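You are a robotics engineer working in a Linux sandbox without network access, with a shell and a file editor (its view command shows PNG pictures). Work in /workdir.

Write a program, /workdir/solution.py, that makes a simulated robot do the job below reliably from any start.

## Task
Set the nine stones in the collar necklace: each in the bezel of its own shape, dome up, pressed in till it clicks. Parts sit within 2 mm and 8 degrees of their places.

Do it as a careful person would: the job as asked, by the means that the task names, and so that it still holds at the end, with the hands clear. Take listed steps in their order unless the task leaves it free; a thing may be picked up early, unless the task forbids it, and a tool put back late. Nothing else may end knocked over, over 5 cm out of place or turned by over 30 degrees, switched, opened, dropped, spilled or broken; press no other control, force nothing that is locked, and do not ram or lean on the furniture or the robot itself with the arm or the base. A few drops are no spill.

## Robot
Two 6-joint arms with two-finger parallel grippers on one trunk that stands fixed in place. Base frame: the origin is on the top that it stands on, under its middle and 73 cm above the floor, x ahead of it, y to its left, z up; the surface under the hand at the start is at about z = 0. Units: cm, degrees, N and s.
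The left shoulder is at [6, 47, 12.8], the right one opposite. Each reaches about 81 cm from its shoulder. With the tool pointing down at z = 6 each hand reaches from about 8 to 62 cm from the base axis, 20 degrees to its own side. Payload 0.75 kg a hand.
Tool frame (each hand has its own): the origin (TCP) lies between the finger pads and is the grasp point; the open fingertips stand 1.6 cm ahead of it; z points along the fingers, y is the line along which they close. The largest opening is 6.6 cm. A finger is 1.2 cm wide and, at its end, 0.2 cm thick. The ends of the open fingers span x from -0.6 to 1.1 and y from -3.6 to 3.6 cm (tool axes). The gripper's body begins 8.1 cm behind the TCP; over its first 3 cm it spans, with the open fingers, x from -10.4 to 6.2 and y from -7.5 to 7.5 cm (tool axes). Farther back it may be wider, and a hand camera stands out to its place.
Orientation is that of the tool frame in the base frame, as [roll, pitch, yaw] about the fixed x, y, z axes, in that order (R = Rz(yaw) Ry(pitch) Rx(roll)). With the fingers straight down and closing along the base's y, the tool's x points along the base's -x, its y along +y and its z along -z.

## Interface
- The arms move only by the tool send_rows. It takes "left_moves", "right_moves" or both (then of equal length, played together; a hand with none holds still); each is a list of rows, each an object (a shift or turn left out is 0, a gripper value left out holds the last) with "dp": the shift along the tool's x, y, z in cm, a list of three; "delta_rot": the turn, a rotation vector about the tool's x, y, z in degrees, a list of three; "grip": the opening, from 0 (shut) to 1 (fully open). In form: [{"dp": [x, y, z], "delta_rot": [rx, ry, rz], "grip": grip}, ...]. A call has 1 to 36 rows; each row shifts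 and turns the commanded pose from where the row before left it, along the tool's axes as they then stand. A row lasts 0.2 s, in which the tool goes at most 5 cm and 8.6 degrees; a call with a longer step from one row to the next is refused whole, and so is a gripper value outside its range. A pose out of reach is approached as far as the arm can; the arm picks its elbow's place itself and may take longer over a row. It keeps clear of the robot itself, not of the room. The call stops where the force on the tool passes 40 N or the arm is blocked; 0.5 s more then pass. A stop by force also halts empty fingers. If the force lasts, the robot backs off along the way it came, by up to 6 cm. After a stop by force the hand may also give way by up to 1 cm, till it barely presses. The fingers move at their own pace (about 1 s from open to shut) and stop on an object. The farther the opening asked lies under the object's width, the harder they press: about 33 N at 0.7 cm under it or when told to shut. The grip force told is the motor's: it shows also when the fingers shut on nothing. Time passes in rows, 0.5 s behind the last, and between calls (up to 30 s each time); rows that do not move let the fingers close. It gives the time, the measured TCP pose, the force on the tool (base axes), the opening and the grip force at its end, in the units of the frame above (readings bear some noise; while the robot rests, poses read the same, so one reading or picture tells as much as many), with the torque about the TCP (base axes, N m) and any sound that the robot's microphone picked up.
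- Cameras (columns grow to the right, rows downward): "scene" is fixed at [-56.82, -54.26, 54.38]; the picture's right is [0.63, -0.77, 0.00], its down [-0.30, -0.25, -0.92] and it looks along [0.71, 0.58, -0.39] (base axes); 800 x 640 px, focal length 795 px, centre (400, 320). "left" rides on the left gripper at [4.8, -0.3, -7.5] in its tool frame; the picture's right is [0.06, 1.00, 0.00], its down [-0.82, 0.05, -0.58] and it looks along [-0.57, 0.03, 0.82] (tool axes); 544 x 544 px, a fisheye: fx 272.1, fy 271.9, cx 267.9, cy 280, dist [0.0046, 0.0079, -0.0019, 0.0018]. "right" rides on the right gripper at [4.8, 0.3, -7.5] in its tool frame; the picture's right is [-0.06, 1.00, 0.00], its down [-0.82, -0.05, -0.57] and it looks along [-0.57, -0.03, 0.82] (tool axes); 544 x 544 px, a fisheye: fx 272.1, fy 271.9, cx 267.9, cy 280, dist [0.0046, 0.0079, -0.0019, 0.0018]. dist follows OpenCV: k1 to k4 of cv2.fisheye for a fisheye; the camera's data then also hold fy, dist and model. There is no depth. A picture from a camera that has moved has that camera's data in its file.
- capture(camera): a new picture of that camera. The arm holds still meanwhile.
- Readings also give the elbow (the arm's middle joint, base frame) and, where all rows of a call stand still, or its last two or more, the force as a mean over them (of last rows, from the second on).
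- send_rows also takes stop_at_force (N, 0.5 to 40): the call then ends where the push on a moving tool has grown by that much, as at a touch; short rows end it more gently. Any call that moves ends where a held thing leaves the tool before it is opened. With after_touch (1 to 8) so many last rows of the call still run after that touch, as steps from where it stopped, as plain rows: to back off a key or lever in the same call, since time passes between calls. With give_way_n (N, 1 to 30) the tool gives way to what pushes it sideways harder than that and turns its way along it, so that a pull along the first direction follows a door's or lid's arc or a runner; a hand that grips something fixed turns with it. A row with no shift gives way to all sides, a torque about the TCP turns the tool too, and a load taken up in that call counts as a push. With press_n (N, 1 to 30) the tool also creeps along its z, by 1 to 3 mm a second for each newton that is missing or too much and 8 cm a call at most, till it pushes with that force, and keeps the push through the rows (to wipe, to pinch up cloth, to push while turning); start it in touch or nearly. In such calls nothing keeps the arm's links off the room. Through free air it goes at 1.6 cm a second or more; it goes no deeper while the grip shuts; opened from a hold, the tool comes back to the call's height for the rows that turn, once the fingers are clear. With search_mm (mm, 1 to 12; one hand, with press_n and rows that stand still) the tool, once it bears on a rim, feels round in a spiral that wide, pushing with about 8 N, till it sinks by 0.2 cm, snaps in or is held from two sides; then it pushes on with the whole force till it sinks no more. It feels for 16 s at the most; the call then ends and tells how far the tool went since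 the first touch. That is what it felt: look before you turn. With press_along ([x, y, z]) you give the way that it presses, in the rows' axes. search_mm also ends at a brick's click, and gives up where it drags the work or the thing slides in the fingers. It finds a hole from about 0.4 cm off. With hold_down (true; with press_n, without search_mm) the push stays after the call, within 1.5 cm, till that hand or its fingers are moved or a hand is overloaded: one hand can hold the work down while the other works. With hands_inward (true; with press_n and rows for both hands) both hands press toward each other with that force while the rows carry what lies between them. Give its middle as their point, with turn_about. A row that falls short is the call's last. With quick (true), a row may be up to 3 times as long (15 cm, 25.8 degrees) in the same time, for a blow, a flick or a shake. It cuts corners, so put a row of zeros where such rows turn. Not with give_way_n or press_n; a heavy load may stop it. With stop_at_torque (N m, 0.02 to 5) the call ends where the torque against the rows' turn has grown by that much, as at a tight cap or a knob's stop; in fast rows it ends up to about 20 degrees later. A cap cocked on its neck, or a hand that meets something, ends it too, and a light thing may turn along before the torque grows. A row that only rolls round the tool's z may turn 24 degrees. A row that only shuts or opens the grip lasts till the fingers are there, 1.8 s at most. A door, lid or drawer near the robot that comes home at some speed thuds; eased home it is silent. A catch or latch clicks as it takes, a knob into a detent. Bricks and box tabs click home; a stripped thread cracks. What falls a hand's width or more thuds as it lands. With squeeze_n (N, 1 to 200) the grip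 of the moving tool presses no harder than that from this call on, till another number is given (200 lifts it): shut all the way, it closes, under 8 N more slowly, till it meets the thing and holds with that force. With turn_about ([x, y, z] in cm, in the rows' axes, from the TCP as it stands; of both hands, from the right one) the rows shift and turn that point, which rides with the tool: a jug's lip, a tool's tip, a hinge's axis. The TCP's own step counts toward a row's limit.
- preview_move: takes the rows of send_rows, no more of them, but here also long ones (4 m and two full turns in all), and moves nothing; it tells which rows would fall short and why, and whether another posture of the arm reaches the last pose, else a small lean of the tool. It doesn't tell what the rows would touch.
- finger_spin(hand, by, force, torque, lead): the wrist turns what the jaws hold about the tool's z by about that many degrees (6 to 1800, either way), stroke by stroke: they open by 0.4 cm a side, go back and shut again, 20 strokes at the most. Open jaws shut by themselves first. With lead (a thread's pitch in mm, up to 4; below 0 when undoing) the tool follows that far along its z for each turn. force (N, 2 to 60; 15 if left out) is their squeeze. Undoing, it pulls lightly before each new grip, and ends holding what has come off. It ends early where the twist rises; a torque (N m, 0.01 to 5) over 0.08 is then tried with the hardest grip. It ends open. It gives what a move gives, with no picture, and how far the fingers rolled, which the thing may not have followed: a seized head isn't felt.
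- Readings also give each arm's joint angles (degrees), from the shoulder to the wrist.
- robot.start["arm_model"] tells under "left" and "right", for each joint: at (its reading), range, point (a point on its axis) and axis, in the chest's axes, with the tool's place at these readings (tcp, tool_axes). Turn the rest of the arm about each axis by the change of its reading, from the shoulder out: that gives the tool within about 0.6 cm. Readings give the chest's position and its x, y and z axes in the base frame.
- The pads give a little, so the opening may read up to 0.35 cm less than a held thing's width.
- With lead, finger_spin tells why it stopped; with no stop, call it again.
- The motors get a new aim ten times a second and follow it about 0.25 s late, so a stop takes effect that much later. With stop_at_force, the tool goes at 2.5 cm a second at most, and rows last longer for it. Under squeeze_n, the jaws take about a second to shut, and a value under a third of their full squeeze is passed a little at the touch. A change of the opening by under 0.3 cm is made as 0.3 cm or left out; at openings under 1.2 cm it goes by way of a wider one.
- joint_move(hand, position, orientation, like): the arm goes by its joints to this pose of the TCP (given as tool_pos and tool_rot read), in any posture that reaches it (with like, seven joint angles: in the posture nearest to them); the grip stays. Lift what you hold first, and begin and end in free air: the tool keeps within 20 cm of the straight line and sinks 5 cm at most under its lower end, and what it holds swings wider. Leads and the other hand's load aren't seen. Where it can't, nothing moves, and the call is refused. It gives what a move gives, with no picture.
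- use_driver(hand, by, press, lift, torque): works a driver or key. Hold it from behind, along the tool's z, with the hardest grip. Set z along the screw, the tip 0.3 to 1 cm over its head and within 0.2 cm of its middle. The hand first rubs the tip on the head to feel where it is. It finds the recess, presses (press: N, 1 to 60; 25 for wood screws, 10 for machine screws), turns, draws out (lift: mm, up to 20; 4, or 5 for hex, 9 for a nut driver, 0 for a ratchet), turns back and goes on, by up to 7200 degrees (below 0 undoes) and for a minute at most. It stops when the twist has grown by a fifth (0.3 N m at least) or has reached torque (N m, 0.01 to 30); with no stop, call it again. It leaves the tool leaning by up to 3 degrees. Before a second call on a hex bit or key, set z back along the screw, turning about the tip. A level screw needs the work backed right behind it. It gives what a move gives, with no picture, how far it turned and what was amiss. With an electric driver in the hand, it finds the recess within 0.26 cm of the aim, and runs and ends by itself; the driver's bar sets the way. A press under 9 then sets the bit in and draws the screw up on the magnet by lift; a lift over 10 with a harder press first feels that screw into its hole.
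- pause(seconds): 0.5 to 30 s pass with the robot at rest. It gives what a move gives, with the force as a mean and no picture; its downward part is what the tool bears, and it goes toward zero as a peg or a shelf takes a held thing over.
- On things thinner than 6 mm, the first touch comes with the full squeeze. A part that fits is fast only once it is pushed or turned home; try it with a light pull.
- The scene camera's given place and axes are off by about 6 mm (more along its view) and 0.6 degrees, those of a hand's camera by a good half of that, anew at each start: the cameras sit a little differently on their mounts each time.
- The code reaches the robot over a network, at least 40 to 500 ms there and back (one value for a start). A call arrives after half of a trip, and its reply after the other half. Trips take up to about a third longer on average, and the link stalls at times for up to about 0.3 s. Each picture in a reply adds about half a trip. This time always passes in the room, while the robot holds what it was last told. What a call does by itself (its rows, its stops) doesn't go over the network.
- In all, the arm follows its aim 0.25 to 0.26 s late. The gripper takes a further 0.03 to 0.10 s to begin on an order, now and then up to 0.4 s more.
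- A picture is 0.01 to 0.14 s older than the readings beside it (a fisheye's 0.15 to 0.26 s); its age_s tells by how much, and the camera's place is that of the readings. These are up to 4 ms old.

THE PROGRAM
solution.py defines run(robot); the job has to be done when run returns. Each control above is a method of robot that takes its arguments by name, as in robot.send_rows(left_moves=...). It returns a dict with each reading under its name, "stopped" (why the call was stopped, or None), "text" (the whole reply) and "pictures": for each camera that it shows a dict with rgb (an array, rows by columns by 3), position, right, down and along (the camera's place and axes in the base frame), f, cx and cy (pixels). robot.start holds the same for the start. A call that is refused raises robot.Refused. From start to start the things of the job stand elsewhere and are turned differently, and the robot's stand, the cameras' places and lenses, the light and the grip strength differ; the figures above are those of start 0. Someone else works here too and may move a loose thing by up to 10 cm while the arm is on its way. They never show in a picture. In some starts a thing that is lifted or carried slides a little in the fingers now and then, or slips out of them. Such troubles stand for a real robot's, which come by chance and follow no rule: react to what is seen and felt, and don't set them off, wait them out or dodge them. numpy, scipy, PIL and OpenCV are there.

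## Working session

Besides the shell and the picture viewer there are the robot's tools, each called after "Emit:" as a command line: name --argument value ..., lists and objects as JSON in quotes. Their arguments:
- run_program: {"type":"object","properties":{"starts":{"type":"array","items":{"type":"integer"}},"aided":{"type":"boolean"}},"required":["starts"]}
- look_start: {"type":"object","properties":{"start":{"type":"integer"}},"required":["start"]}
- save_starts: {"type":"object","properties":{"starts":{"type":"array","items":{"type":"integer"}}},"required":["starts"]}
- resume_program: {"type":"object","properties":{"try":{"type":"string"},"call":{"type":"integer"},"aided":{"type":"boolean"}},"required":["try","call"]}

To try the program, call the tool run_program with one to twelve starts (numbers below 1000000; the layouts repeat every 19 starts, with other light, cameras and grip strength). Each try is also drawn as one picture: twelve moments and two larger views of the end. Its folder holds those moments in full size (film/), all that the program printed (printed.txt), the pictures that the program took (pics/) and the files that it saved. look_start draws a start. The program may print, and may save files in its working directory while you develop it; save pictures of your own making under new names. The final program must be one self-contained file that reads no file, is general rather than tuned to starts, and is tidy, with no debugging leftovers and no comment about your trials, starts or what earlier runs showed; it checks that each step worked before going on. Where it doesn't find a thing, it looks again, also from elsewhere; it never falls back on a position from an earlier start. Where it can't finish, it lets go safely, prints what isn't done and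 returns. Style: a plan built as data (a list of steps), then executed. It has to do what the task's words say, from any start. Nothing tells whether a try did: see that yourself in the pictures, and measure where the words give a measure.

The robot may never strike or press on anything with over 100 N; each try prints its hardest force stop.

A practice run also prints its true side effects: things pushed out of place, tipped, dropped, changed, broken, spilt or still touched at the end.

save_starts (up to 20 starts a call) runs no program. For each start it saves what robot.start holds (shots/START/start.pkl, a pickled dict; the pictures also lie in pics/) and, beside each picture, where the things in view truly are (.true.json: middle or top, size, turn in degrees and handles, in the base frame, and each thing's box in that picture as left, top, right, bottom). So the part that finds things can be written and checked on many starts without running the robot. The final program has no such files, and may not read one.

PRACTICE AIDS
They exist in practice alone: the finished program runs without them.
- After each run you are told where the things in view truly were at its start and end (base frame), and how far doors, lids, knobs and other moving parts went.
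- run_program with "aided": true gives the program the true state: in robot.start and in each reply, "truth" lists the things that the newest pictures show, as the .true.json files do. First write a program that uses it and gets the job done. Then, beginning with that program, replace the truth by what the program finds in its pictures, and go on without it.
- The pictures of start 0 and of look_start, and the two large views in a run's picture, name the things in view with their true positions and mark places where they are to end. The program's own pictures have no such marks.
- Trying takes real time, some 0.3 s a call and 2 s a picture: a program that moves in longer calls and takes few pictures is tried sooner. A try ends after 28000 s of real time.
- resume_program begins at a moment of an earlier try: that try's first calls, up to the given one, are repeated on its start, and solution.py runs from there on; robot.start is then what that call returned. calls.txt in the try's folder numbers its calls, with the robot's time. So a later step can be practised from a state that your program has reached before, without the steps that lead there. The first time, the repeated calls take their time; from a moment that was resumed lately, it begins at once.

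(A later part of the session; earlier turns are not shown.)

Emit:
run_program --starts '[0,2,8,17,4,11]' --aided true

```text
start 0: the program ran to its end; ended at 510 s after 345 calls; force stops 0; side effects: none; picture: runs/015_start0/film.png
truly, at the start (base frame, cm): teardrop stone middle [26.2, -20.9, 1.6], turned -12.0 degrees; oval stone middle [31.5, 13.9, 1.6], turned 145.0 degrees; oval stone middle [15.5, -21.0, 1.6], turned -70.0 degrees; square stone middle [20.5, -23.1, 1.6], turned 143.0 degrees; square stone middle [12.4, 23.7, 0.7], turned 160.0 degrees; hexagonal stone middle [25.2, 11.7, 1.6], turned -117.0 degrees; hexagonal stone middle [32.7, -20.6, 1.6], turned 161.0 degrees; round stone middle [18.5, 8.0, 1.6], turned 160.0 degrees; round stone middle [24.3, -33.3, 0.7], turned -64.0 degrees; collar necklace middle [22.5, -5.5, 1.9], turned -90.0 degrees; grey bead board middle [22.5, -5.5, 0.6], turned -90.0 degrees
truly, at the end (base frame, cm): teardrop stone middle [16.7, -5.5, 3.3], turned -91.0 degrees; oval stone middle [17.8, -2.3, 3.3], turned -90.0 degrees; oval stone middle [17.8, -8.7, 3.3], turned -90.0 degrees; square stone middle [19.7, -11.2, 3.3], turned -90.0 degrees; square stone middle [19.7, 0.3, 3.3], turned -1.0 degrees; hexagonal stone middle [22.3, 1.8, 3.3], turned -150.0 degrees; hexagonal stone middle [22.3, -12.7, 3.3], turned -150.0 degrees; round stone middle [25.2, 2.1, 3.3], turned 129.0 degrees; round stone middle [25.2, -13.0, 3.3], turned 10.0 degrees
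48  1.48  3.51] -166 err [-0.01 -0.07 -0.   -0.21  0.    0.1 ] F [-0.5 -0.8  2.3] w 1.54
   #323 t=479 l touch [24.48  1.48  2.93] -166 err [ 0.03 -0.02  0.15 -0.38 -0.14  0.01] F [-0.3 -1.7  5.4] w 1.54
   #324 t=480 l grip 2.24 moved [-0.04  0.09 -0.25] w 2.31 2.1
   #325 t=482 l move [24.46  1.54  4.02] -166 err [ 0.08 -0.13  0.06 -0.25 -0.25 -0.03] F [ 1.4 -4.7 -2.4] w 2.22
   #326 t=483 l move [24.54  1.41  5.8 ] -166 err [-0.    0.02 -0.13  0.19  0.06 -0.04] F [-1.6  0.1 -3.6] w 2.22
#326 t=483 STEP check_seat  round left [17.95  7.52  0.9 ] bezel 7
   #327 t=483 l calib pts 146 match 1.00 pred miss [-0.    0.   -0.   -0.1  -0.02 -0.08]
   #327 t=483 fit_stone round match 0.91 vs guess [ 0.07  0.01 -0.02  1.12 -4.21 -0.  ] world [24.63  1.52  2.7   1.18 -4.21 -0.94]
#327 t=483 STEP press  round left [17.95  7.52  0.9 ] bezel 7
   #330 t=486 l move [24.56  1.52  5.8 ] -166 err [ 0.14  0.16 -0.04  0.07 -0.09 -0.1 ] F [ 2.2 -7.4 -1.3] w 0.0
   #331 t=487 l move [24.56  1.52  5.  ] -166 err [ 0.11  0.06  0.06 -0.01  0.21 -0.19] F [ 0.6 -1.4  2.4] w 0.0
   #332 t=489 l move [24.56  1.52  4.4 ] -166 err [-0.09  0.    0.12 -0.    0.2  -0.37] F [ 1.3 -0.2  2.3] w 0.0
   #333 t=490 l move [24.56  1.52  5.  ] -166 err [-0.01 -0.07  0.09 -0.05 -0.02 -0.19] F [ 1.2 -3.  -2.8] w 0.0
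   #334 t=492 l move [24.56  1.52  4.4 ] -166 err [ 0.   -0.06 -0.02  0.17 -0.08 -0.27] F [ 1.  -1.   2.2] w 0.0
   #335 t=494 l touch [24.56  1.52  4.  ] -166 err [-0.04 -0.02  0.11 -0.05 -0.03 -0.16] F [ 1.6 -5.2  3.1] w 0.0
   #336 t=496 l push 8 err [-0.07  0.05  0.    0.06 -0.01 -0.06] F [-0.91  2.41 11.  ]
   #337 TEXT ['heard: snap'] None
   #337 t=497 l push 20 err [-0.04 -0.02 -0.09 -0.04 -0.03 -0.06] F [ 1.43 -2.28 20.65]
   #338 t=499 l push 0 err [-0.08  0.1  -0.11  0.25  0.03 -0.06] F [-0.26  0.99 -0.99]
   #339 t=501 l move [24.56  1.52  4.9 ] -166 err [-0.01 -0.   -0.13 -0.03 -0.12 -0.18] F [-0.3 -0.6 -3.4] w 0.0
   #340 t=502 l move [24.56  1.52  5.8 ] -166 err [-0.03 -0.01 -0.03 -0.02 -0.12 -0.1 ] F [-0.1 -1.3 -3.3] w 0.0
#340 t=502 STEP inspect 
   #342 t=505 l move [18.67  0.96 10.  ] 180 err [-0.18  0.05 -0.07  0.07 -0.15  0.25] F [ 0.7  0.6 -4.1] w 6.6
   #343 t=505 l calib pts 209 match 0.96 pred miss [ 0.   -0.01  0.04  0.1  -0.12  0.07]
    necklace [21.67 -6.04  0.    0.    0.   -1.02] loose []
   #345 t=510 l move [32. 47. 20.] 180 err [ 0.2   0.1   0.02 -0.24 -0.18  0.35] F [-3.  -1.8 -2.3] w 6.6
Set: 9
wall 873 in pictures 295 n 34 in moves 563 clock 510.4

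start 2: the program ran to its end; ended at 420 s after 337 calls; force stops 0; side effects: none; picture: runs/015_start2/film.png
truly, at the start (base frame, cm): teardrop stone middle [22.5, -17.0, 1.6], turned -55.0 degrees; oval stone middle [31.1, 24.6, 1.6], turned -63.0 degrees; oval stone middle [16.8, -14.0, 1.6], turned 174.0 degrees; square stone middle [31.5, -12.9, 1.6], turned -113.0 degrees; square stone middle [18.6, 34.3, 0.7], turned 47.0 degrees; hexagonal stone middle [25.5, 26.0, 1.6], turned -80.0 degrees; hexagonal stone middle [21.1, -12.0, 1.6], turned 24.0 degrees; round stone middle [26.5, 22.3, 1.6], turned 176.0 degrees; round stone middle [15.0, -17.5, 1.6], turned -90.0 degrees; collar necklace middle [22.5, 4.5, 1.9], turned -90.0 degrees; grey bead board middle [22.5, 4.5, 0.6], turned -90.0 degrees
truly, at the end (base frame, cm): teardrop stone middle [16.7, 4.5, 3.3], turned -91.0 degrees; oval stone middle [17.8, 7.7, 3.3], turned 88.0 degrees; oval stone middle [17.8, 1.3, 3.3], turned -90.0 degrees; square stone middle [19.7, -1.2, 3.3], turned 0.0 degrees; square stone middle [19.7, 10.2, 3.3], turned 180.0 degrees; hexagonal stone middle [22.4, 11.7, 3.3], turned -150.0 degrees; hexagonal stone middle [22.4, -2.7, 3.3], turned 31.0 degrees; round stone middle [25.2, 12.1, 3.3], turned 158.0 degrees; round stone middle [25.2, -3.1, 3.3], turned -78.0 degrees
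 -0.67   0.1  165.03]
#314 t=391 STEP lower_in  round left [26.84 22.61  0.89] bezel 7
   #315 t=393 l move [25.09 12.37  4.04] -168 err [-0.06  0.03  0.07  0.1   0.32 -0.13] F [ 1.7 -0.6  2.6] w 1.54
   #316 t=394 l move [25.09 12.37  3.44] -168 err [-0.05  0.    0.01  0.1   0.32 -0.13] F [ 1.2 -1.1  2.7] w 1.54
   #317 t=396 l touch [25.09 12.37  2.86] -168 err [ 0.04  0.04  0.16  0.08 -0.18  0.06] F [ 1.3 -1.  10.9] w 1.54
   #318 t=397 l grip 2.24 moved [-0.   -0.01  0.01] w 2.25 0.1
   #319 t=398 l move [25.13 12.4   4.23] -168 err [ 0.01 -0.02  0.01 -0.28 -0.15  0.11] F [ 0.  -0.1 -4.4] w 2.25
   #320 t=400 l move [25.14 12.38  5.8 ] -168 err [ 0.04 -0.04 -0.01  0.02 -0.11  0.02] F [-0.4  0.5 -3.7] w 2.25
#320 t=400 STEP check_seat  round left [26.84 22.61  0.89] bezel 7
   #321 t=400 l calib pts 102 match 0.98 pred miss [ 0.01 -0.02 -0.01 -0.1  -0.16 -0.03]
   #321 t=400 fit_stone round match 0.85 vs guess [ 0.13  0.08 -0.01  5.   -6.19 -0.  ] world [25.13 12.49  2.7   4.95 -6.15 -2.78]
#321 t=400 STEP press  round left [26.84 22.61  0.89] bezel 7
   #324 t=402 l move [25.01 12.4   5.8 ] -168 err [ 0.06 -0.02  0.02 -0.22 -0.31  0.4 ] F [-4.4  5.7 -0.6] w 0.0
   #325 t=403 l move [25.01 12.4   5.  ] -168 err [-0.02  0.1  -0.02  0.15 -0.14  0.3 ] F [ 0.4 -1.   3. ] w 0.0
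   #326 t=404 l move [25.01 12.4   4.4 ] -168 err [ 0.02  0.04 -0.04 -0.05 -0.17  0.09] F [ 0.8 -1.5  2.4] w 0.0
   #327 t=406 l touch [25.01 12.4   4.  ] -168 err [ 0.03 -0.05  0.11 -0.13 -0.28  0.09] F [ 1.6 -1.2  6.5] w 0.0
   #328 t=408 l push 8 err [ 0.01 -0.04  0.03 -0.14 -0.18 -0.11] F [ 0.52 -1.04 12.79]
   #329 TEXT ['heard: snap'] None
   #329 t=409 l push 20 err [ 0.03 -0.05 -0.05 -0.16 -0.08 -0.01] F [ 0.85 -1.64 22.41]
   #330 t=411 l push 0 err [-0.05  0.1  -0.09  0.22  0.08 -0.01] F [ 0.5   0.23 -0.65]
   #331 t=412 l move [25.01 12.4   4.9 ] -168 err [ 0.06 -0.04  0.01 -0.04 -0.17 -0.  ] F [-0.3  0.  -3.4] w 0.0
   #332 t=414 l move [25.01 12.4   5.8 ] -168 err [ 0.05 -0.01  0.06 -0.14 -0.19  0.  ] F [-0.3  0.2 -3.3] w 0.0
#332 t=414 STEP inspect 
   #334 t=416 l move [18.88 11.93 10.  ] 180 err [-0.13 -0.09 -0.02 -0.24 -0.07  0.3 ] F [-0.3 -0.7 -3. ] w 6.6
   #335 t=416 l calib pts 197 match 0.93 pred miss [-0.    0.02 -0.02  0.13  0.08 -0.12]
    necklace [21.88  4.93  0.    0.    0.   -2.8 ] loose []
   #337 t=420 l move [32. 47. 20.] 180 err [ 0.06 -0.11 -0.05 -0.13  0.18  0.3 ] F [-4.5 -2.1 -4. ] w 6.6
Set: 9
wall 773 in pictures 282 n 34 in moves 476 clock 420.2

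start 8: the program ran to its end; ended at 460 s after 371 calls; force stops 0; side effects: none; picture: runs/015_start8/film.png
truly, at the start (base frame, cm): teardrop stone middle [22.5, -12.0, 1.6], turned -55.0 degrees; oval stone middle [20.9, 30.8, 1.6], turned 38.0 degrees; oval stone middle [17.4, -4.4, 1.6], turned -178.0 degrees; square stone middle [27.9, -10.3, 1.6], turned -65.0 degrees; square stone middle [13.4, 34.1, 1.6], turned -137.0 degrees; hexagonal stone middle [26.6, 24.5, 1.6], turned 174.0 degrees; hexagonal stone middle [28.1, -5.1, 1.6], turned -23.0 degrees; round stone middle [31.5, 24.0, 1.6], turned 13.0 degrees; round stone middle [15.0, -12.5, 1.6], turned -90.0 degrees; collar necklace middle [22.5, 9.5, 1.9], turned -90.0 degrees; grey bead board middle [22.5, 9.5, 0.6], turned -90.0 degrees
truly, at the end (base frame, cm): teardrop stone middle [16.7, 9.5, 3.3], turned -90.0 degrees; oval stone middle [17.8, 12.7, 3.3], turned -90.0 degrees; oval stone middle [17.8, 6.3, 3.3], turned 91.0 degrees; square stone middle [19.7, 3.8, 3.3], turned -88.0 degrees; square stone middle [19.7, 15.2, 3.3], turned 1.0 degrees; hexagonal stone middle [22.4, 16.7, 3.3], turned 150.0 degrees; hexagonal stone middle [22.4, 2.3, 3.3], turned 150.0 degrees; round stone middle [25.2, 17.1, 3.3], turned -1.0 degrees; round stone middle [25.2, 1.9, 3.3], turned -74.0 degrees; collar necklace middle [22.5, 9.5, 1.9], turned -90.0 degrees; grey bead board middle [22.5, 9.5, 0.6], turned -90.0 degrees
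2 17.04  3.49] -164 err [-0.09  0.04  0.09  0.1  -0.03 -0.26] F [ 1.  -0.9  1.4] w 1.57
   #349 t=433 l move [25.02 17.04  4.09] -164 err [-0.01  0.03  0.05 -0.09 -0.1  -0.04] F [ 0.2  0.  -4. ] w 1.57
   #350 t=434 l move [25.02 17.04  3.49] -164 err [-0.01  0.03  0.01  0.1  -0.03 -0.06] F [ 0.5 -0.2  3.1] w 1.57
   #351 t=436 l touch [25.02 17.04  2.91] -164 err [ 0.01 -0.02  0.16 -0.01 -0.05 -0.07] F [-1.5  0.7  7.8] w 1.57
   #352 t=437 l grip 2.27 moved [ 0.05 -0.14 -0.02] w 2.27 0.0
   #353 t=438 l move [25.08 16.88  4.24] -164 err [-0.02 -0.06  0.02 -0.01  0.07  0.14] F [-0.5 -0.6 -4. ] w 2.27
   #354 t=440 l move [25.06 16.82  5.8 ] -164 err [ 0.06 -0.06  0.16 -0.27 -0.11 -0.04] F [ 1.8 -1.9 -2.4] w 2.27
#354 t=440 STEP check_seat  round left [31.13 24.02  0.9 ] bezel 7
   #355 t=440 l calib pts 135 match 1.00 pred miss [-0.04  0.04 -0.06 -0.05  0.15 -0.02]
   #355 t=440 fit_stone round match 0.78 vs guess [ 0.1  -0.01 -0.01  0.45 -5.66 -0.  ] world [25.14 16.99  2.77  0.53 -5.8   0.66]
#355 t=440 STEP press  round left [31.13 24.02  0.9 ] bezel 7
   #358 t=442 l move [25.01 17.04  5.8 ] -164 err [ 0.01 -0.06 -0.07 -0.02  0.14 -0.5 ] F [ 0.3 -0.1  2.4] w 0.0
   #359 t=443 l move [25.01 17.04  5.  ] -164 err [-0.03 -0.01  0.07 -0.29 -0.03 -0.33] F [ 0.3 -0.2  2.9] w 0.0
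   #360 t=444 l move [25.01 17.04  4.4 ] -164 err [-0.04 -0.01  0.04 -0.29 -0.02 -0.36] F [0.7 0.  2.2] w 0.0
   #361 t=446 l touch [25.01 17.04  4.  ] -164 err [-0.06  0.01  0.11 -0.2   0.01 -0.27] F [-1.   2.4  5.2] w 0.0
   #362 t=448 l push 8 err [-0.06  0.01  0.04 -0.2   0.    0.03] F [ 0.3  -1.15 11.73]
   #363 TEXT ['heard: snap'] None
   #363 t=449 l push 20 err [-0.07  0.02 -0.07 -0.11  0.03  0.03] F [ 0.36 -1.67 21.98]
   #364 t=451 l push 0 err [-0.06  0.14 -0.06  0.31  0.04 -0.06] F [-0.98  2.06 -1.04]
   #365 t=452 l move [25.01 17.04  4.9 ] -164 err [ 0.01  0.1  -0.09  0.06 -0.15 -0.14] F [ 1.  -0.5 -3.4] w 0.0
   #366 t=454 l move [25.01 17.04  5.8 ] -164 err [ 0.05  0.03 -0.08  0.07 -0.16 -0.11] F [ 1.   0.5 -3.9] w 0.0
#366 t=454 STEP inspect 
   #368 t=456 l move [19.33 16.4  10.  ] 180 err [ 0.01  0.07 -0.02  0.08  0.06  0.46] F [-0.2 -0.3 -3.7] w 6.59
   #369 t=456 l calib pts 200 match 0.98 pred miss [-0.01  0.01  0.04  0.11  0.09  0.03]
    necklace [22.33  9.4   0.    0.    0.    0.64] loose []
   #371 t=460 l move [32. 47. 20.] 180 err [-0.01  0.01  0.12 -0.   -0.23  0.26] F [-4.4 -1.1 -3.7] w 6.59
Set: 9
wall 842 in pictures 310 n 37 in moves 515 clock 459.9

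start 17: the program ran to its end; ended at 521 s after 370 calls; force stops 0; side effects: none; picture: runs/015_start17/film.png
truly, at the start (base frame, cm): teardrop stone middle [29.9, -9.4, 1.6], turned -149.0 degrees; oval stone middle [15.0, 27.0, 1.6], turned -50.0 degrees; oval stone middle [19.5, -6.7, 1.6], turned 177.0 degrees; square stone middle [15.8, -5.3, 1.6], turned -110.0 degrees; square stone middle [17.2, 34.5, 1.6], turned 170.0 degrees; hexagonal stone middle [28.0, 30.1, 1.6], turned 110.0 degrees; hexagonal stone middle [24.9, -4.9, 1.6], turned -10.0 degrees; round stone middle [27.6, 23.3, 1.6], turned -116.0 degrees; round stone middle [15.0, -12.5, 1.6], turned -90.0 degrees; collar necklace middle [22.5, 9.5, 1.9], turned -90.0 degrees; grey bead board middle [22.5, 9.5, 0.6], turned -90.0 degrees
truly, at the end (base frame, cm): teardrop stone middle [16.7, 9.5, 3.3], turned -89.0 degrees; oval stone middle [17.8, 12.7, 3.3], turned -89.0 degrees; oval stone middle [17.8, 6.3, 3.3], turned -91.0 degrees; square stone middle [19.7, 3.8, 3.3], turned -180.0 degrees; square stone middle [19.7, 15.3, 3.3], turned -178.0 degrees; hexagonal stone middle [22.3, 16.7, 3.3], turned -30.0 degrees; hexagonal stone middle [22.3, 2.3, 3.3], turned -149.0 degrees; round stone middle [25.2, 17.1, 3.3], turned -132.0 degrees; round stone middle [25.2, 1.9, 3.3], turned -75.0 degrees; collar necklace middle [22.5, 9.5, 1.9], turned -90.0 degrees; grey bead board middle [22.5, 9.5, 0.6], turned -90.0 degrees
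4.8 ]
#347 t=487 STEP lower_in  round left [27.07 22.96  0.9 ] bezel 7
   #348 t=490 l move [24.59 16.74  4.21] -165 err [-0.01  0.01  0.03 -0.23 -0.1  -0.05] F [ 1.9 -0.5  2.1] w 1.55
   #349 t=491 l move [24.59 16.74  3.61] -165 err [-0.01  0.02 -0.05 -0.13 -0.08 -0.13] F [ 1.1 -0.4  2.5] w 1.55
   #350 t=493 l touch [24.59 16.74  3.03] -165 err [ 0.   -0.04  0.14 -0.29 -0.24 -0.12] F [-0.4 -0.4  7. ] w 1.55
   #351 t=494 l grip 2.25 moved [-0.04  0.1  -0.26] w 2.29 0.7
   #352 t=495 l move [24.55 16.81  4.11] -166 err [-0.06  0.06 -0.11 -0.11 -0.   -0.03] F [-0.3  0.8 -4.2] w 2.26
   #353 t=497 l move [24.49 16.87  5.8 ] -166 err [-0.    0.04 -0.07  0.01 -0.07  0.05] F [-0.3 -1.2 -4.5] w 2.26
#353 t=497 STEP check_seat  round left [27.07 22.96  0.9 ] bezel 7
   #354 t=497 l calib pts 101 match 1.00 pred miss [-0.02  0.01 -0.    0.05 -0.07 -0.08]
   #354 t=497 fit_stone round match 0.76 vs guess [ 0.09 -0.03  0.01 -0.25 -5.32  0.  ] world [24.76 16.72  2.7  -0.33 -5.25 -0.57]
#354 t=497 STEP press  round left [27.07 22.96  0.9 ] bezel 7
   #357 t=500 l move [24.66 16.75  5.8 ] -166 err [-0.04  0.01 -0.05  0.01  0.02 -0.1 ] F [-3.7  5.3 -0.2] w 0.0
   #358 t=501 l move [24.66 16.75  5.  ] -166 err [ 0.05 -0.06 -0.01  0.04 -0.09 -0.18] F [0.5 0.7 2.3] w 0.0
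   #359 t=503 l move [24.66 16.75  4.4 ] -166 err [ 0.02  0.03  0.04  0.05 -0.1  -0.16] F [1.3 0.2 3. ] w 0.0
   #360 t=504 l touch [24.66 16.75  4.  ] -166 err [ 0.03 -0.03  0.1  -0.02 -0.23 -0.15] F [1.3 0.1 5.2] w 0.0
   #361 t=506 l push 8 err [-0.01  0.02  0.03  0.05 -0.11 -0.15] F [ 0.78 -0.6  10.61]
   #362 TEXT ['heard: snap'] None
   #362 t=508 l push 20 err [-0.02  0.01 -0.09 -0.16 -0.06 -0.05] F [ 3.29 -4.81 21.08]
   #363 t=510 l push 0 err [-0.07  0.15 -0.1   0.2   0.13 -0.05] F [-0.95  1.07 -1.84]
   #364 t=512 l move [24.66 16.75  4.9 ] -166 err [ 0.02  0.02  0.    0.21  0.05 -0.08] F [-0.2 -0.2 -3.8] w 0.0
   #365 t=513 l move [24.66 16.75  5.8 ] -166 err [ 0.11 -0.01  0.01 -0.21 -0.35 -0.11] F [ 0.7  0.1 -3.6] w 0.0
#365 t=513 STEP inspect 
   #367 t=516 l move [18.81 16.18 10.  ] 180 err [-0.02 -0.05  0.08 -0.19 -0.13  0.31] F [ 0.6  0.4 -3.8] w 6.59
   #368 t=516 l calib pts 201 match 0.93 pred miss [-0.01  0.02  0.   -0.01  0.23  0.04]
    necklace [21.81  9.18  0.    0.    0.   -0.65] loose [('h', [6.8, 21.4, 0.9])]
   #370 t=520 l move [32. 47. 20.] 180 err [ 0.24  0.05 -0.05 -0.06 -0.22  0.32] F [-4.3 -2.  -2.3] w 6.59
Set: 9
wall 926 in pictures 320 n 36 in moves 590 clock 520.5

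start 4: the program ran to its end; ended at 550 s after 367 calls; force stops 0; side effects: none; picture: runs/015_start4/film.png
truly, at the start (base frame, cm): teardrop stone middle [24.2, -9.7, 1.6], turned -21.0 degrees; oval stone middle [23.3, 23.9, 1.6], turned 163.0 degrees; oval stone middle [30.7, -11.2, 1.6], turned 163.0 degrees; square stone middle [33.5, -17.0, 1.6], turned -127.0 degrees; square stone middle [3.8, 26.5, 0.7], turned 134.0 degrees; hexagonal stone middle [29.0, 25.5, 1.6], turned -179.0 degrees; hexagonal stone middle [27.3, -16.6, 1.6], turned 66.0 degrees; round stone middle [14.7, 20.5, 1.6], turned 28.0 degrees; round stone middle [15.0, -17.5, 1.6], turned -90.0 degrees; collar necklace middle [22.5, 4.5, 1.9], turned -90.0 degrees; grey bead board middle [22.5, 4.5, 0.6], turned -90.0 degrees
truly, at the end (base frame, cm): teardrop stone middle [16.7, 4.5, 3.3], turned -90.0 degrees; oval stone middle [17.8, 7.7, 3.3], turned -91.0 degrees; oval stone middle [17.8, 1.3, 3.3], turned -90.0 degrees; square stone middle [19.7, -1.2, 3.3], turned 1.0 degrees; square stone middle [19.7, 10.2, 3.3], turned 180.0 degrees; hexagonal stone middle [22.3, 11.7, 3.3], turned -90.0 degrees; hexagonal stone middle [22.3, -2.7, 3.3], turned 91.0 degrees; round stone middle [25.2, 12.1, 3.3], turned 20.0 degrees; round stone middle [25.2, -3.1, 3.3], turned -83.0 degrees
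.22 moved [-0.06  0.12 -0.01] w 2.23 0.0
   #345 t=517 l move [26.09 12.53  4.24] -158 err [ 0.04 -0.06  0.02 -0.1  -0.04 -0.02] F [ 0.   0.  -4.7] w 2.23
   #346 t=518 l move [26.14 12.47  5.8 ] -158 err [ 0.02 -0.01 -0.05  0.08  0.06  0.07] F [-0.2  0.4 -3.6] w 2.23
#346 t=518 STEP check_seat  round left [14.68 19.46  0.9 ] bezel 7
   #347 t=518 l calib pts 139 match 0.99 pred miss [-0.02  0.   -0.02 -0.06 -0.11 -0.05]
   #347 t=518 fit_stone round match 0.79 vs guess [ 0.02  0.06  0.02  1.7  -2.12 -0.  ] world [26.14 12.44  2.74  1.87 -1.9   6.85]
#347 t=518 STEP press  round left [14.68 19.46  0.9 ] bezel 7
   #350 t=521 l move [26.11 12.38  5.8 ] -158 err [ 0.01 -0.06  0.    0.13 -0.06 -0.2 ] F [ 3.9 -6.4 -0.6] w 0.0
   #351 t=523 l move [26.11 12.38  5.  ] -158 err [-0.05  0.06 -0.05  0.13 -0.07 -0.19] F [ 0.  -2.   2.9] w 0.0
   #352 t=524 l move [26.11 12.38  4.4 ] -158 err [-0.05  0.1  -0.03  0.13 -0.07 -0.18] F [ 0.  -0.8  3.3] w 0.0
   #353 t=526 l move [26.11 12.38  5.  ] -158 err [ 0.06 -0.04 -0.12  0.13 -0.07 -0.19] F [-0.9  0.  -4. ] w 0.0
   #354 t=528 l move [26.11 12.38  4.4 ] -158 err [-0.11  0.16 -0.18  0.05 -0.12 -0.17] F [ 0.8 -1.8  1.9] w 0.0
   #355 t=529 l move [26.11 12.38  5.  ] -158 err [ 0.    0.08 -0.03 -0.13 -0.21 -0.09] F [-0.3 -0.6 -3.6] w 0.0
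   #356 t=531 l move [26.11 12.38  4.4 ] -158 err [-0.    0.07 -0.06  0.35  0.16 -0.08] F [-0.3  0.   1.3] w 0.0
   #357 t=532 l touch [26.11 12.38  4.  ] -158 err [ 0.04  0.03  0.11  0.35  0.16 -0.07] F [-0.2  1.7  4.5] w 0.0
   #358 t=534 l push 8 err [ 0.06 -0.05  0.03  0.13 -0.07 -0.17] F [ 1.96 -1.8  13.08]
   #359 TEXT ['heard: snap'] None
   #359 t=536 l push 20 err [ 0.03  0.   -0.08  0.05 -0.12 -0.17] F [ 2.73 -4.15 23.93]
   #360 t=538 l push 0 err [ 0.01  0.07 -0.08  0.22 -0.03 -0.17] F [-0.29  0.74 -0.78]
   #361 t=540 l move [26.11 12.38  4.9 ] -158 err [ 0.07 -0.03  0.04  0.13 -0.07 -0.09] F [-0.5 -0.2 -4.5] w 0.0
   #362 t=542 l move [26.11 12.38  5.8 ] -158 err [ 0.08 -0.04  0.01  0.13 -0.06 -0.1 ] F [ 0.1 -0.9 -3.6] w 0.0
#362 t=542 STEP inspect 
   #364 t=544 l move [21.27 11.5  10.  ] 180 err [-0.08 -0.1  -0.09 -0.26  0.03  0.52] F [-0.4 -0.9 -3.9] w 6.6
   #365 t=544 l calib pts 209 match 1.00 pred miss [ 0.    0.01  0.02  0.23 -0.02  0.03]
    necklace [24.27  4.5   0.    0.    0.    6.8 ] loose []
   #367 t=550 l move [32. 47. 20.] 180 err [ 0.05 -0.16 -0.15 -0.07  0.08  0.45] F [-4.6 -0.3 -3.1] w 6.6
Set: 9
wall 919 in pictures 312 n 36 in moves 591 clock 549.5

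start 11: the program ran to its end; ended at 429 s after 340 calls; force stops 0; side effects: none; picture: runs/015_start11/film.png
truly, at the start (base frame, cm): teardrop stone middle [22.5, -14.0, 1.6], turned -76.0 degrees; oval stone middle [16.0, 24.0, 1.6], turned -77.0 degrees; oval stone middle [14.0, -12.9, 1.6], turned 170.0 degrees; square stone middle [29.0, -13.0, 1.6], turned -106.0 degrees; square stone middle [20.2, 27.0, 1.6], turned 109.0 degrees; hexagonal stone middle [25.5, 26.0, 1.6], turned -80.0 degrees; hexagonal stone middle [33.1, -10.6, 1.6], turned 149.0 degrees; round stone middle [20.6, 22.1, 1.6], turned 22.0 degrees; round stone middle [15.0, -17.5, 1.6], turned -90.0 degrees; collar necklace middle [22.5, 4.5, 1.9], turned -90.0 degrees; grey bead board middle [22.5, 4.5, 0.6], turned -90.0 degrees
truly, at the end (base frame, cm): teardrop stone middle [16.7, 4.5, 3.3], turned -90.0 degrees; oval stone middle [17.8, 7.7, 3.3], turned 88.0 degrees; oval stone middle [17.8, 1.3, 3.3], turned -91.0 degrees; square stone middle [19.7, -1.2, 3.3], turned -2.0 degrees; square stone middle [19.7, 10.2, 3.3], turned 0.0 degrees; hexagonal stone middle [22.4, 11.7, 3.3], turned -150.0 degrees; hexagonal stone middle [22.4, -2.7, 3.3], turned -149.0 degrees; round stone middle [25.2, 12.1, 3.3], turned 4.0 degrees; round stone middle [25.2, -3.1, 3.3], turned -74.0 degrees
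 -0.17   0.18 164.75]
#317 t=400 STEP lower_in  round left [20.62 22.2   0.89] bezel 7
   #318 t=402 l move [24.72 11.93  4.1 ] -167 err [ 0.03 -0.08  0.05 -0.03  0.16 -0.06] F [ 1.3 -0.9  3.3] w 1.56
   #319 t=403 l move [24.72 11.93  3.5 ] -167 err [-0.06  0.04  0.08 -0.1   0.09 -0.06] F [ 1.7 -1.4  2.9] w 1.56
   #320 t=404 l touch [24.72 11.93  2.92] -167 err [ 0.06  0.04  0.11 -0.09  0.04 -0.07] F [-0.1 -2.   7.1] w 1.56
   #321 t=406 l grip 2.26 moved [ 0.   -0.02 -0.1 ] w 2.25 0.0
   #322 t=407 l move [24.78 11.96  4.13] -167 err [ 0.1  -0.01 -0.03 -0.09 -0.22 -0.07] F [-0.3  1.  -4.6] w 2.25
   #323 t=408 l move [24.88 11.95  5.8 ] -168 err [ 0.03 -0.08  0.06 -0.02 -0.06 -0.08] F [ 0.6 -0.9 -3.1] w 2.25
#323 t=408 STEP check_seat  round left [20.62 22.2   0.89] bezel 7
   #324 t=408 l calib pts 123 match 0.98 pred miss [ 0.02 -0.01 -0.02 -0.26 -0.09 -0.26]
   #324 t=408 fit_stone round match 0.74 vs guess [ 0.05 -0.02  0.02 -0.07 -2.9   0.  ] world [24.82 11.96  2.77  0.13 -2.82 -2.42]
#324 t=408 STEP press  round left [20.62 22.2   0.89] bezel 7
   #327 t=410 l move [24.82 11.97  5.8 ] -168 err [ 0.05 -0.06  0.1  -0.26 -0.26 -0.01] F [-0.7  1.9  1.4] w 0.0
   #328 t=412 l move [24.82 11.97  5.  ] -168 err [ 0.01  0.    0.02  0.22 -0.02  0.01] F [ 0.7 -0.6  2.3] w 0.0
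   #329 t=413 l move [24.82 11.97  4.4 ] -168 err [ 0.02  0.02  0.02  0.14 -0.09  0.01] F [ 1.1 -1.2  3.2] w 0.0
   #330 t=414 l touch [24.82 11.97  4.  ] -168 err [ 0.02  0.    0.13  0.06 -0.13  0.06] F [ 1.5 -1.2  6.9] w 0.0
   #331 t=416 l push 8 err [-0.01  0.03  0.06  0.13 -0.02  0.06] F [ 0.28  1.16 11.76]
   #332 TEXT ['heard: snap'] None
   #332 t=418 l push 20 err [ 0.02  0.05 -0.03 -0.09  0.13  0.28] F [ 1.18 -1.75 24.98]
   #333 t=420 l push 0 err [-0.02  0.21 -0.08  0.39  0.1  -0.22] F [-0.16  0.6  -0.55]
   #334 t=421 l move [24.82 11.97  4.9 ] -168 err [ 0.01 -0.01  0.02  0.26  0.17 -0.18] F [ 0.2 -1.2 -3.7] w 0.0
   #335 t=422 l move [24.82 11.97  5.8 ] -168 err [-0.02 -0.09  0.13 -0.33  0.02 -0.13] F [ 0.6 -1.2 -4.1] w 0.0
#335 t=422 STEP inspect 
   #337 t=425 l move [18.71 11.5  10.  ] 180 err [-0.07  0.08 -0.01  0.    0.08  0.27] F [ 0.6  0.4 -4. ] w 6.6
   #338 t=425 l calib pts 206 match 1.00 pred miss [ 0.01  0.06  0.04  0.11  0.08 -0.05]
    necklace [21.71  4.5   0.    0.    0.   -2.68] loose []
   #340 t=429 l move [32. 47. 20.] 180 err [-0.15 -0.26 -0.13  0.15 -0.15 -0.  ] F [-4.4 -0.7 -3.5] w 6.6
Set: 9
wall 813 in pictures 307 n 35 in moves 491 clock 429.0
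```

```bash
cd /workdir; for s in 0 2 8 17 4 11; do echo == $s; grep -E "Trying|preview|TEXT" runs/015_start$s/printed.txt | grep -v "heard: snap" | cut -c1-220; grep -c snap runs/015_start$s/printed.txt; done
```

```text
== 0
9
== 2
   #229 preview left hand would fall short: row 4 (row 4: the arm would meet the robot's body; short by 2.5 cm and 0.0 degrees; no clear
   #230 preview left hand would fall short: row 6 (row 6: the arm would meet the robot's body; short by 2.4 cm and 0.0 degrees; no clear
   #231 preview left hand would fall short: row 7 (row 7: the arm would meet the robot's body; short by 2.4 cm and 0.0 degrees; no clear
   #232 preview left hand would fall short: row 11 (row 11: the arm would meet the robot's body; short by 2.5 cm and 0.0 degrees; no cle
   #233 preview left hand would fall short: row 13 (row 13: the arm would meet the robot's body; short by 2.6 cm and 0.0 degrees; no cle
   #234 preview left hand would fall short: row 14 (row 14: the arm would meet the robot's body; short by 2.9 cm and 0.0 degrees; no cle
9
== 8
Trying again: a oval stone isn't where it was.
   #262 preview left hand would fall short: row 2, 3, 4 (row 2: the arm would meet the robot's body; short by 0.4 cm and 22.0 degrees; n
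   #263 preview left hand would fall short: row 6 (row 6: the arm would meet the robot's body; short by 5.4 cm and 0.0 degrees; no clear
   #264 preview left hand would fall short: row 7 (row 7: the arm would meet the robot's body; short by 5.2 cm and 0.0 degrees; no clear
   #265 preview left hand would fall short: row 1, 2, 3, 4, 5, 6, 7 (row 1: the arm would meet the robot's body; short by 0.1 cm and 4.0
   #267 preview left hand would fall short: row 1, 2, 3, 4, 5, 6 (row 1: the arm would meet the robot's body; short by 0.2 cm and 8.0 de
9
== 17
   #261 preview left hand would fall short: row 2 (row 2: the arm would meet the robot's body; short by 3.1 cm and 11.0 degrees; no clea
   #262 preview left hand would fall short: row 5 (row 5: the arm would meet the robot's body; short by 1.4 cm and 0.0 degrees; no clear
   #263 preview left hand would fall short: row 7 (row 7: the arm would meet the robot's body; short by 1.3 cm and 0.0 degrees; no clear
   #264 preview left hand would fall short: row 8 (row 8: the arm would meet the robot's body; short by 1.4 cm and 0.0 degrees; no clear
   #265 preview left hand would fall short: row 12 (row 12: the arm would meet the robot's body; short by 2.4 cm and 0.0 degrees; no cle
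   #266 preview left hand would fall short: row 14 (row 14: the arm would meet the robot's body; short by 2.4 cm and 0.0 degrees; no cle
   #267 preview left hand would fall short: row 15 (row 15: the arm would meet the robot's body; short by 2.2 cm and 0.0 degrees; no cle
   #268 preview left hand would fall short: row 8 (row 8: the arm would meet the robot's body; short by 1.3 cm and 0.0 degrees; no clear
   #269 preview left hand would fall short: row 10 (row 10: the arm would meet the robot's body; short by 1.0 cm and 0.0 degrees; no cle
   #270 preview left hand would fall short: row 11 (row 11: the arm would meet the robot's body; short by 1.3 cm and 0.0 degrees; no cle
9
== 4
Trying again: a oval stone isn't where it was.
9
== 11
9
```

```bash
cd /workdir; for s in 0 2 8 17 4 11; do echo == $s; grep -E "fit_stone|measure_stone|held|touch" runs/015_start$s/printed.txt | cut -c1-170 | awk '{ if ($0 ~ /measure_stone/) print }' ; done | head -90; cat dev/inhand.py
```

```text
== 0
   #26 t=45 measure_stone teardrop match 0.92 [ 25.19 -21.59   0.86   0.     0.    78.16]
   #66 t=114 measure_stone oval match 0.97 [  14.37  -21.4     0.87   -0.     -0.   -158.91]
   #100 t=158 measure_stone square match 0.65 [ 19.37 -23.64   0.89   0.     0.    51.63]
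   #133 t=208 measure_stone hexagonal match 1.00 [ 31.64 -21.35   0.89   0.     0.     9.68]
   #165 t=251 measure_stone round match 0.77 [ 22.94 -33.96   0.     0.     0.     0.  ]
   #201 t=304 measure_stone oval match 0.85 [31.17 13.15  0.88  0.    0.   55.09]
   #238 t=361 measure_stone square match 0.99 [ 12.11  23.27  -0.01   0.     0.   -19.99]
   #272 t=412 measure_stone hexagonal match 0.95 [24.78 11.08  0.9   0.    0.   30.58]
   #310 t=462 measure_stone round match 0.74 [17.95  7.52  0.9   0.    0.   -0.  ]
== 2
   #28 t=44 measure_stone teardrop match 1.00 [ 20.8  -16.56   0.91   0.     0.    34.44]
   #64 t=87 measure_stone oval match 0.96 [ 15.29 -13.23   0.9    0.     0.    78.  ]
   #96 t=128 measure_stone square match 0.86 [ 30.01 -12.93   0.89   0.     0.    63.5 ]
   #129 t=172 measure_stone hexagonal match 0.94 [ 19.68 -11.46   0.9    0.     0.    -8.76]
   #161 t=208 measure_stone round match 0.88 [ 13.39 -16.66   0.88   0.     0.     0.  ]
   #195 t=249 measure_stone oval match 0.96 [31.5  24.7   0.9   0.    0.   26.02]
   #228 t=293 measure_stone square match 0.76 [19.35 35.01 -0.01  0.    0.   44.29]
   #266 t=336 measure_stone hexagonal match 0.82 [26.04 26.34  0.92  0.    0.    5.7 ]
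   #304 t=381 measure_stone round match 0.88 [26.84 22.61  0.89  0.    0.    0.  ]
== 8
   #28 t=44 measure_stone square match 0.76 [ 27.86 -10.51   0.86   0.     0.    25.48]
   #62 t=82 measure_stone hexagonal match 0.76 [28.1  -5.21  0.88  0.    0.    7.36]
   #94 t=123 measure_stone round match 0.73 [ 15.07 -12.69   0.88   0.     0.     0.  ]
   #130 t=164 measure_stone teardrop match 0.98 [ 22.58 -12.14   0.86   0.     0.    36.77]
   #152 t=194 measure_stone teardrop match 0.94 [14.46  0.91  2.46  0.    0.   90.57]
   #184 t=234 measure_stone oval match 0.93 [ 20.52  30.68   0.88   0.     0.   -53.79]
   #223 t=282 measure_stone oval match 0.90 [22.43 -5.28  0.89  0.    0.   88.78]
   #261 t=331 measure_stone square match 0.64 [12.95 33.89  0.87  0.    0.   41.91]
   #302 t=380 measure_stone hexagonal match 0.91 [26.27 24.5   0.88  0.    0.   24.64]
   #334 t=416 measure_stone round match 0.64 [31.13 24.02  0.9   0.    0.   -0.  ]
== 17
   #28 t=49 measure_stone oval match 0.83 [18.64 -6.98  0.88  0.    0.   85.56]
   #66 t=104 measure_stone square match 0.83 [ 14.96  -5.5    0.88   0.     0.   -21.42]
   #104 t=156 measure_stone hexagonal match 0.93 [24.08 -5.29  0.89  0.    0.   19.49]
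   #136 t=202 measure_stone round match 0.86 [ 14.08 -12.72   0.89   0.     0.     0.  ]
   #168 t=244 measure_stone teardrop match 1.00 [ 29.01  -9.8    0.88   0.     0.   -60.74]
   #190 t=282 measure_stone teardrop match 0.94 [13.92  0.68  2.43  0.    0.   88.82]
   #224 t=331 measure_stone oval match 0.99 [14.45 26.76  0.91  0.    0.   41.93]
   #260 t=380 measure_stone square match 0.88 [ 16.73  34.28   0.89   0.     0.   -11.28]
   #304 t=428 measure_stone hexagonal match 0.91 [27.51 29.79  0.91  0.    0.   18.18]
   #337 t=476 measure_stone round match 0.78 [27.07 22.96  0.9   0.    0.    0.  ]
== 4
   #28 t=51 measure_stone teardrop match 0.98 [27.71 -9.45  0.89  0.    0.   76.76]
   #66 t=108 measure_stone oval match 0.98 [ 34.34 -10.14   0.89   0.     0.    79.74]
   #108 t=172 measure_stone square match 0.71 [ 37.82 -15.55   0.87   0.     0.   -31.93]
   #143 t=226 measure_stone hexagonal match 0.96 [ 31.59 -15.88   0.89   0.     0.    42.63]
   #175 t=271 measure_stone round match 0.75 [ 19.47 -18.28   0.89   0.     0.     0.  ]
   #213 t=326 measure_stone oval match 0.58 [12.8  24.79  0.9   0.    0.   45.56]
   #223 t=339 measure_stone oval match 0.88 [12.81 24.65  0.9   0.    0.   45.9 ]
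   #260 t=396 measure_stone square match 0.86 [ 3.01 24.1   0.    0.    0.   51.26]
   #292 t=441 measure_stone hexagonal match 0.97 [ 28.37  26.17   0.88   0.     0.   -22.03]
   #324 t=486 measure_stone round match 0.88 [14.68 19.46  0.9   0.    0.    0.  ]
== 11
   #31 t=47 measure_stone teardrop match 0.91 [ 20.77 -14.01   0.87   0.     0.    12.63]
   #63 t=84 measure_stone oval match 0.89 [ 12.37 -12.46   0.89   0.     0.    79.95]
   #95 t=124 measure_stone square match 1.00 [ 27.33 -13.31   0.89   0.     0.   -19.32]
   #128 t=168 measure_stone hexagonal match 0.91 [ 31.6  -11.11   0.9    0.     0.    54.22]
   #160 t=205 measure_stone round match 0.79 [ 13.23 -17.15   0.89   0.     0.     0.  ]
   #200 t=255 measure_stone oval match 0.85 [16.06 24.26  0.89  0.    0.   11.87]
   #240 t=307 measure_stone square match 0.82 [20.21 27.17  0.9   0.    0.   18.75]
   #275 t=354 measure_stone hexagonal match 0.97 [25.68 25.94  0.92  0.    0.    6.85]
   #307 t=390 measure_stone round match 0.81 [20.62 22.2   0.89  0.    0.   -0.  ]
from lib import *
R={}
for run in sys.argv[1:]:
    L=load(run)
    if 'truth' not in L['start']: continue
    C=np.array(([t for t in L['start']['truth'] if 'collar' in t['name']]+[dict(centre=[np.nan]*3)])[0]['centre'])
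    for i,e in enumerate(L['log']):
        n=e.get('notes',{})
        if e['name']=='capture' and e['tag']=='carry' and n.get('held') is not None:
            cs=[t for t in e['out']['truth'] if 'collar' in t['name']]
            if cs: C=np.array(cs[0]['centre'])
            f=e['fits'][0]; N=n['necklace']
            nx=[x for x in L['log'][i+1:i+3] if 'target' in x.get('notes',{})]
            if not nx: continue
            S=inverse(N)@n['hand']@n['held']; mid=transform(S,[0,0,.7])
            G=inverse(N)@n['camera']@f[1]; gm=transform(G,[0,0,.7])
            t=min((t for t in e['out']['truth'] if f[0] in t['name']),key=lambda t:np.linalg.norm(np.array(t['centre'])-[C[0],C[1],0]-mid))
            tr=np.array(t['centre'])-[C[0],C[1],0]; H=(inverse(N)@n['hand'])[:3,:3]
            err=H.T@(mid-tr); g=H.T@(gm-tr)
            R.setdefault(f[0],[]).append(np.r_[err,g,t['tilt'],tilt_of(S),f[3]])
for k,v in R.items():
    print(k); print(np.array(v))
a=np.vstack([np.array(v) for v in R.values()]); print('mean',a.mean(0),'std',a.std(0))
```

View /workdir/runs/015_start8/film.png

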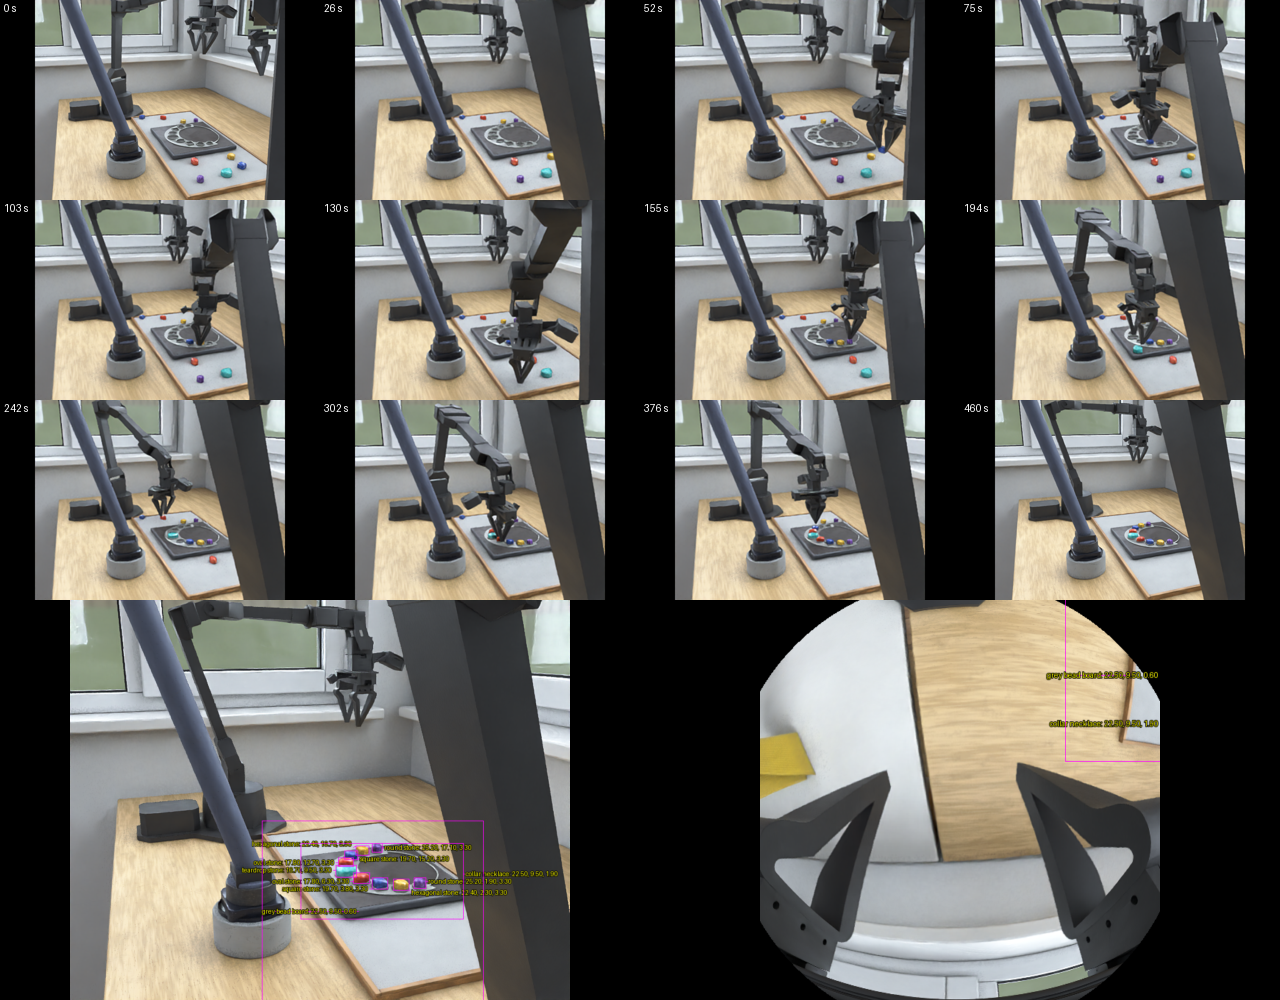

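```bash
cd /workdir/dev; python3 inhand.py 015_start0 015_start2 015_start8 015_start17 015_start4 015_start11
```

```text
teardrop
[[-0.03 -0.08 -0.03 -0.04 -0.1  -0.05  0.    0.7   0.91]
 [-0.05 -0.05  0.03 -0.12 -0.04  0.02  0.    0.48  0.94]
 [ 0.09  0.01  0.    0.1  -0.02  0.02  0.    0.62  0.87]
 [-0.04  0.07 -0.03 -0.01  0.07 -0.    0.    0.51  0.89]
 [ 0.02  0.08  0.07  0.01  0.08  0.09  0.    0.5   0.96]
 [ 0.02 -0.02  0.06  0.03 -0.01  0.1   0.    0.04  0.91]
 [ 0.07  0.02  0.03  0.1   0.03  0.01  0.    0.63  0.95]
 [-0.03 -0.03  0.02 -0.05 -0.03  0.02  0.    0.42  0.91]]
oval
[[ 0.04  0.   -0.01  0.03  0.    0.02  0.    0.2   0.9 ]
 [ 0.01 -0.05  0.03 -0.02  0.    0.02  0.    0.35  0.95]
 [ 0.02  0.02 -0.05 -0.    0.02  0.01  1.    0.48  0.94]
 [ 0.07 -0.05  0.02  0.04 -0.04  0.02  0.    0.31  0.86]
 [ 0.05  0.04  0.03  0.05  0.05  0.07  0.    0.07  0.94]
 [-0.01 -0.06 -0.06  0.06 -0.04 -0.05  0.    0.15  0.84]
 [-0.06 -0.07 -0.03 -0.03 -0.1   0.03  1.    0.24  0.93]
 [ 0.01  0.04  0.03 -0.01  0.07  0.01  0.    0.25  0.66]
 [-0.04 -0.01 -0.01 -0.01 -0.04 -0.01  0.    0.43  0.93]
 [-0.   -0.09 -0.05 -0.02 -0.07 -0.07  0.    0.13  0.98]
 [ 0.02 -0.02  0.01 -0.01 -0.03  0.01  1.    0.48  0.87]
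 [ 0.02  0.03 -0.02  0.04  0.04 -0.09  0.    0.47  0.76]]
square
[[-0.06 -0.09  0.05  0.01 -0.03  0.02  0.    0.49  0.73]
 [-0.03  0.08 -0.02  0.04  0.09  0.01  0.    0.32  0.68]
 [-0.04 -0.02  0.05 -0.01  0.02  0.05  0.    0.1   0.59]
 [-0.03  0.07 -0.14  0.26  0.07 -0.18  0.    0.19  0.83]
 [-0.03 -0.01 -0.01 -0.03 -0.04  0.05  0.    0.32  0.62]
 [-0.    0.03 -0.02 -0.01  0.03 -0.02  0.    0.68  0.81]
 [ 0.05 -0.04  0.04  0.04 -0.08  0.04  0.    0.34  0.66]
 [ 0.01  0.01 -0.01  0.02 -0.01 -0.01  0.    0.15  0.6 ]
 [-0.01 -0.08  0.01  0.   -0.06 -0.05  1.    0.11  0.59]
 [-0.05 -0.04  0.03 -0.05 -0.03  0.02  0.    0.46  0.67]
 [ 0.07 -0.1   0.24 -0.05 -0.05  0.3   1.    0.16  0.52]
 [-0.09 -0.03 -0.12 -0.05 -0.   -0.11  0.    0.4   0.67]]
hexagonal
[[-0.08 -0.01  0.01 -0.06  0.    0.    0.    0.23  0.77]
 [-0.02  0.01  0.05 -0.02  0.04  0.04  1.    0.6   0.81]
 [-0.06  0.03  0.01  0.01  0.03  0.02  1.    0.55  0.7 ]
 [-0.08 -0.02  0.06 -0.19  0.02  0.05  0.    0.22  0.66]
 [-0.02 -0.03  0.12  0.02  0.    0.09  1.    0.21  0.82]
 [-0.04  0.01  0.02 -0.05  0.01  0.03  0.    0.2   0.73]
 [-0.01 -0.05  0.03 -0.01 -0.04 -0.    0.    0.44  0.88]
 [-0.03 -0.01 -0.02 -0.05 -0.   -0.01  1.    0.39  0.76]
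 [-0.06  0.06  0.01 -0.    0.06  0.01  1.    0.37  0.8 ]
 [-0.04  0.03 -0.    0.01  0.05 -0.01  0.    0.61  0.75]
 [ 0.06  0.04  0.23 -0.02  0.02  0.3   0.    0.55  0.69]
 [-0.09 -0.03  0.01 -0.09 -0.04  0.05  1.    0.24  0.65]]
round
[[-0.1   0.02 -0.14 -0.    0.01 -0.1   1.    0.35  0.88]
 [-0.06  0.06 -0.02 -0.03  0.08  0.    0.    0.4   0.83]
 [-0.13  0.01 -0.06 -0.12  0.01 -0.01  0.    0.39  0.85]
 [-0.05 -0.09 -0.02 -0.07 -0.04 -0.02  0.    0.49  0.91]
 [-0.02  0.05  0.06 -0.07  0.08  0.03  0.    0.6   0.63]
 [-0.07  0.03 -0.03 -0.05  0.03  0.05  0.    0.4   0.7 ]
 [-0.06  0.01 -0.02 -0.04 -0.01  0.    0.    0.03  0.72]
 [-0.05 -0.05  0.01 -0.03 -0.06  0.05  0.    0.19  0.83]
 [-0.05  0.   -0.09 -0.01 -0.01 -0.03  0.    0.56  0.77]
 [-0.12 -0.01 -0.13 -0.11  0.01 -0.07  1.    0.45  0.81]
 [-0.16  0.04 -0.08 -0.09  0.03 -0.02  2.    0.33  0.74]
 [-0.12 -0.02 -0.07 -0.05 -0.01 -0.01  0.    0.21  0.8 ]]
mean [-0.03 -0.01  0.   -0.01  0.    0.01  0.27  0.36  0.79] std [0.05 0.05 0.07 0.06 0.05 0.07 0.48 0.17 0.12]
```

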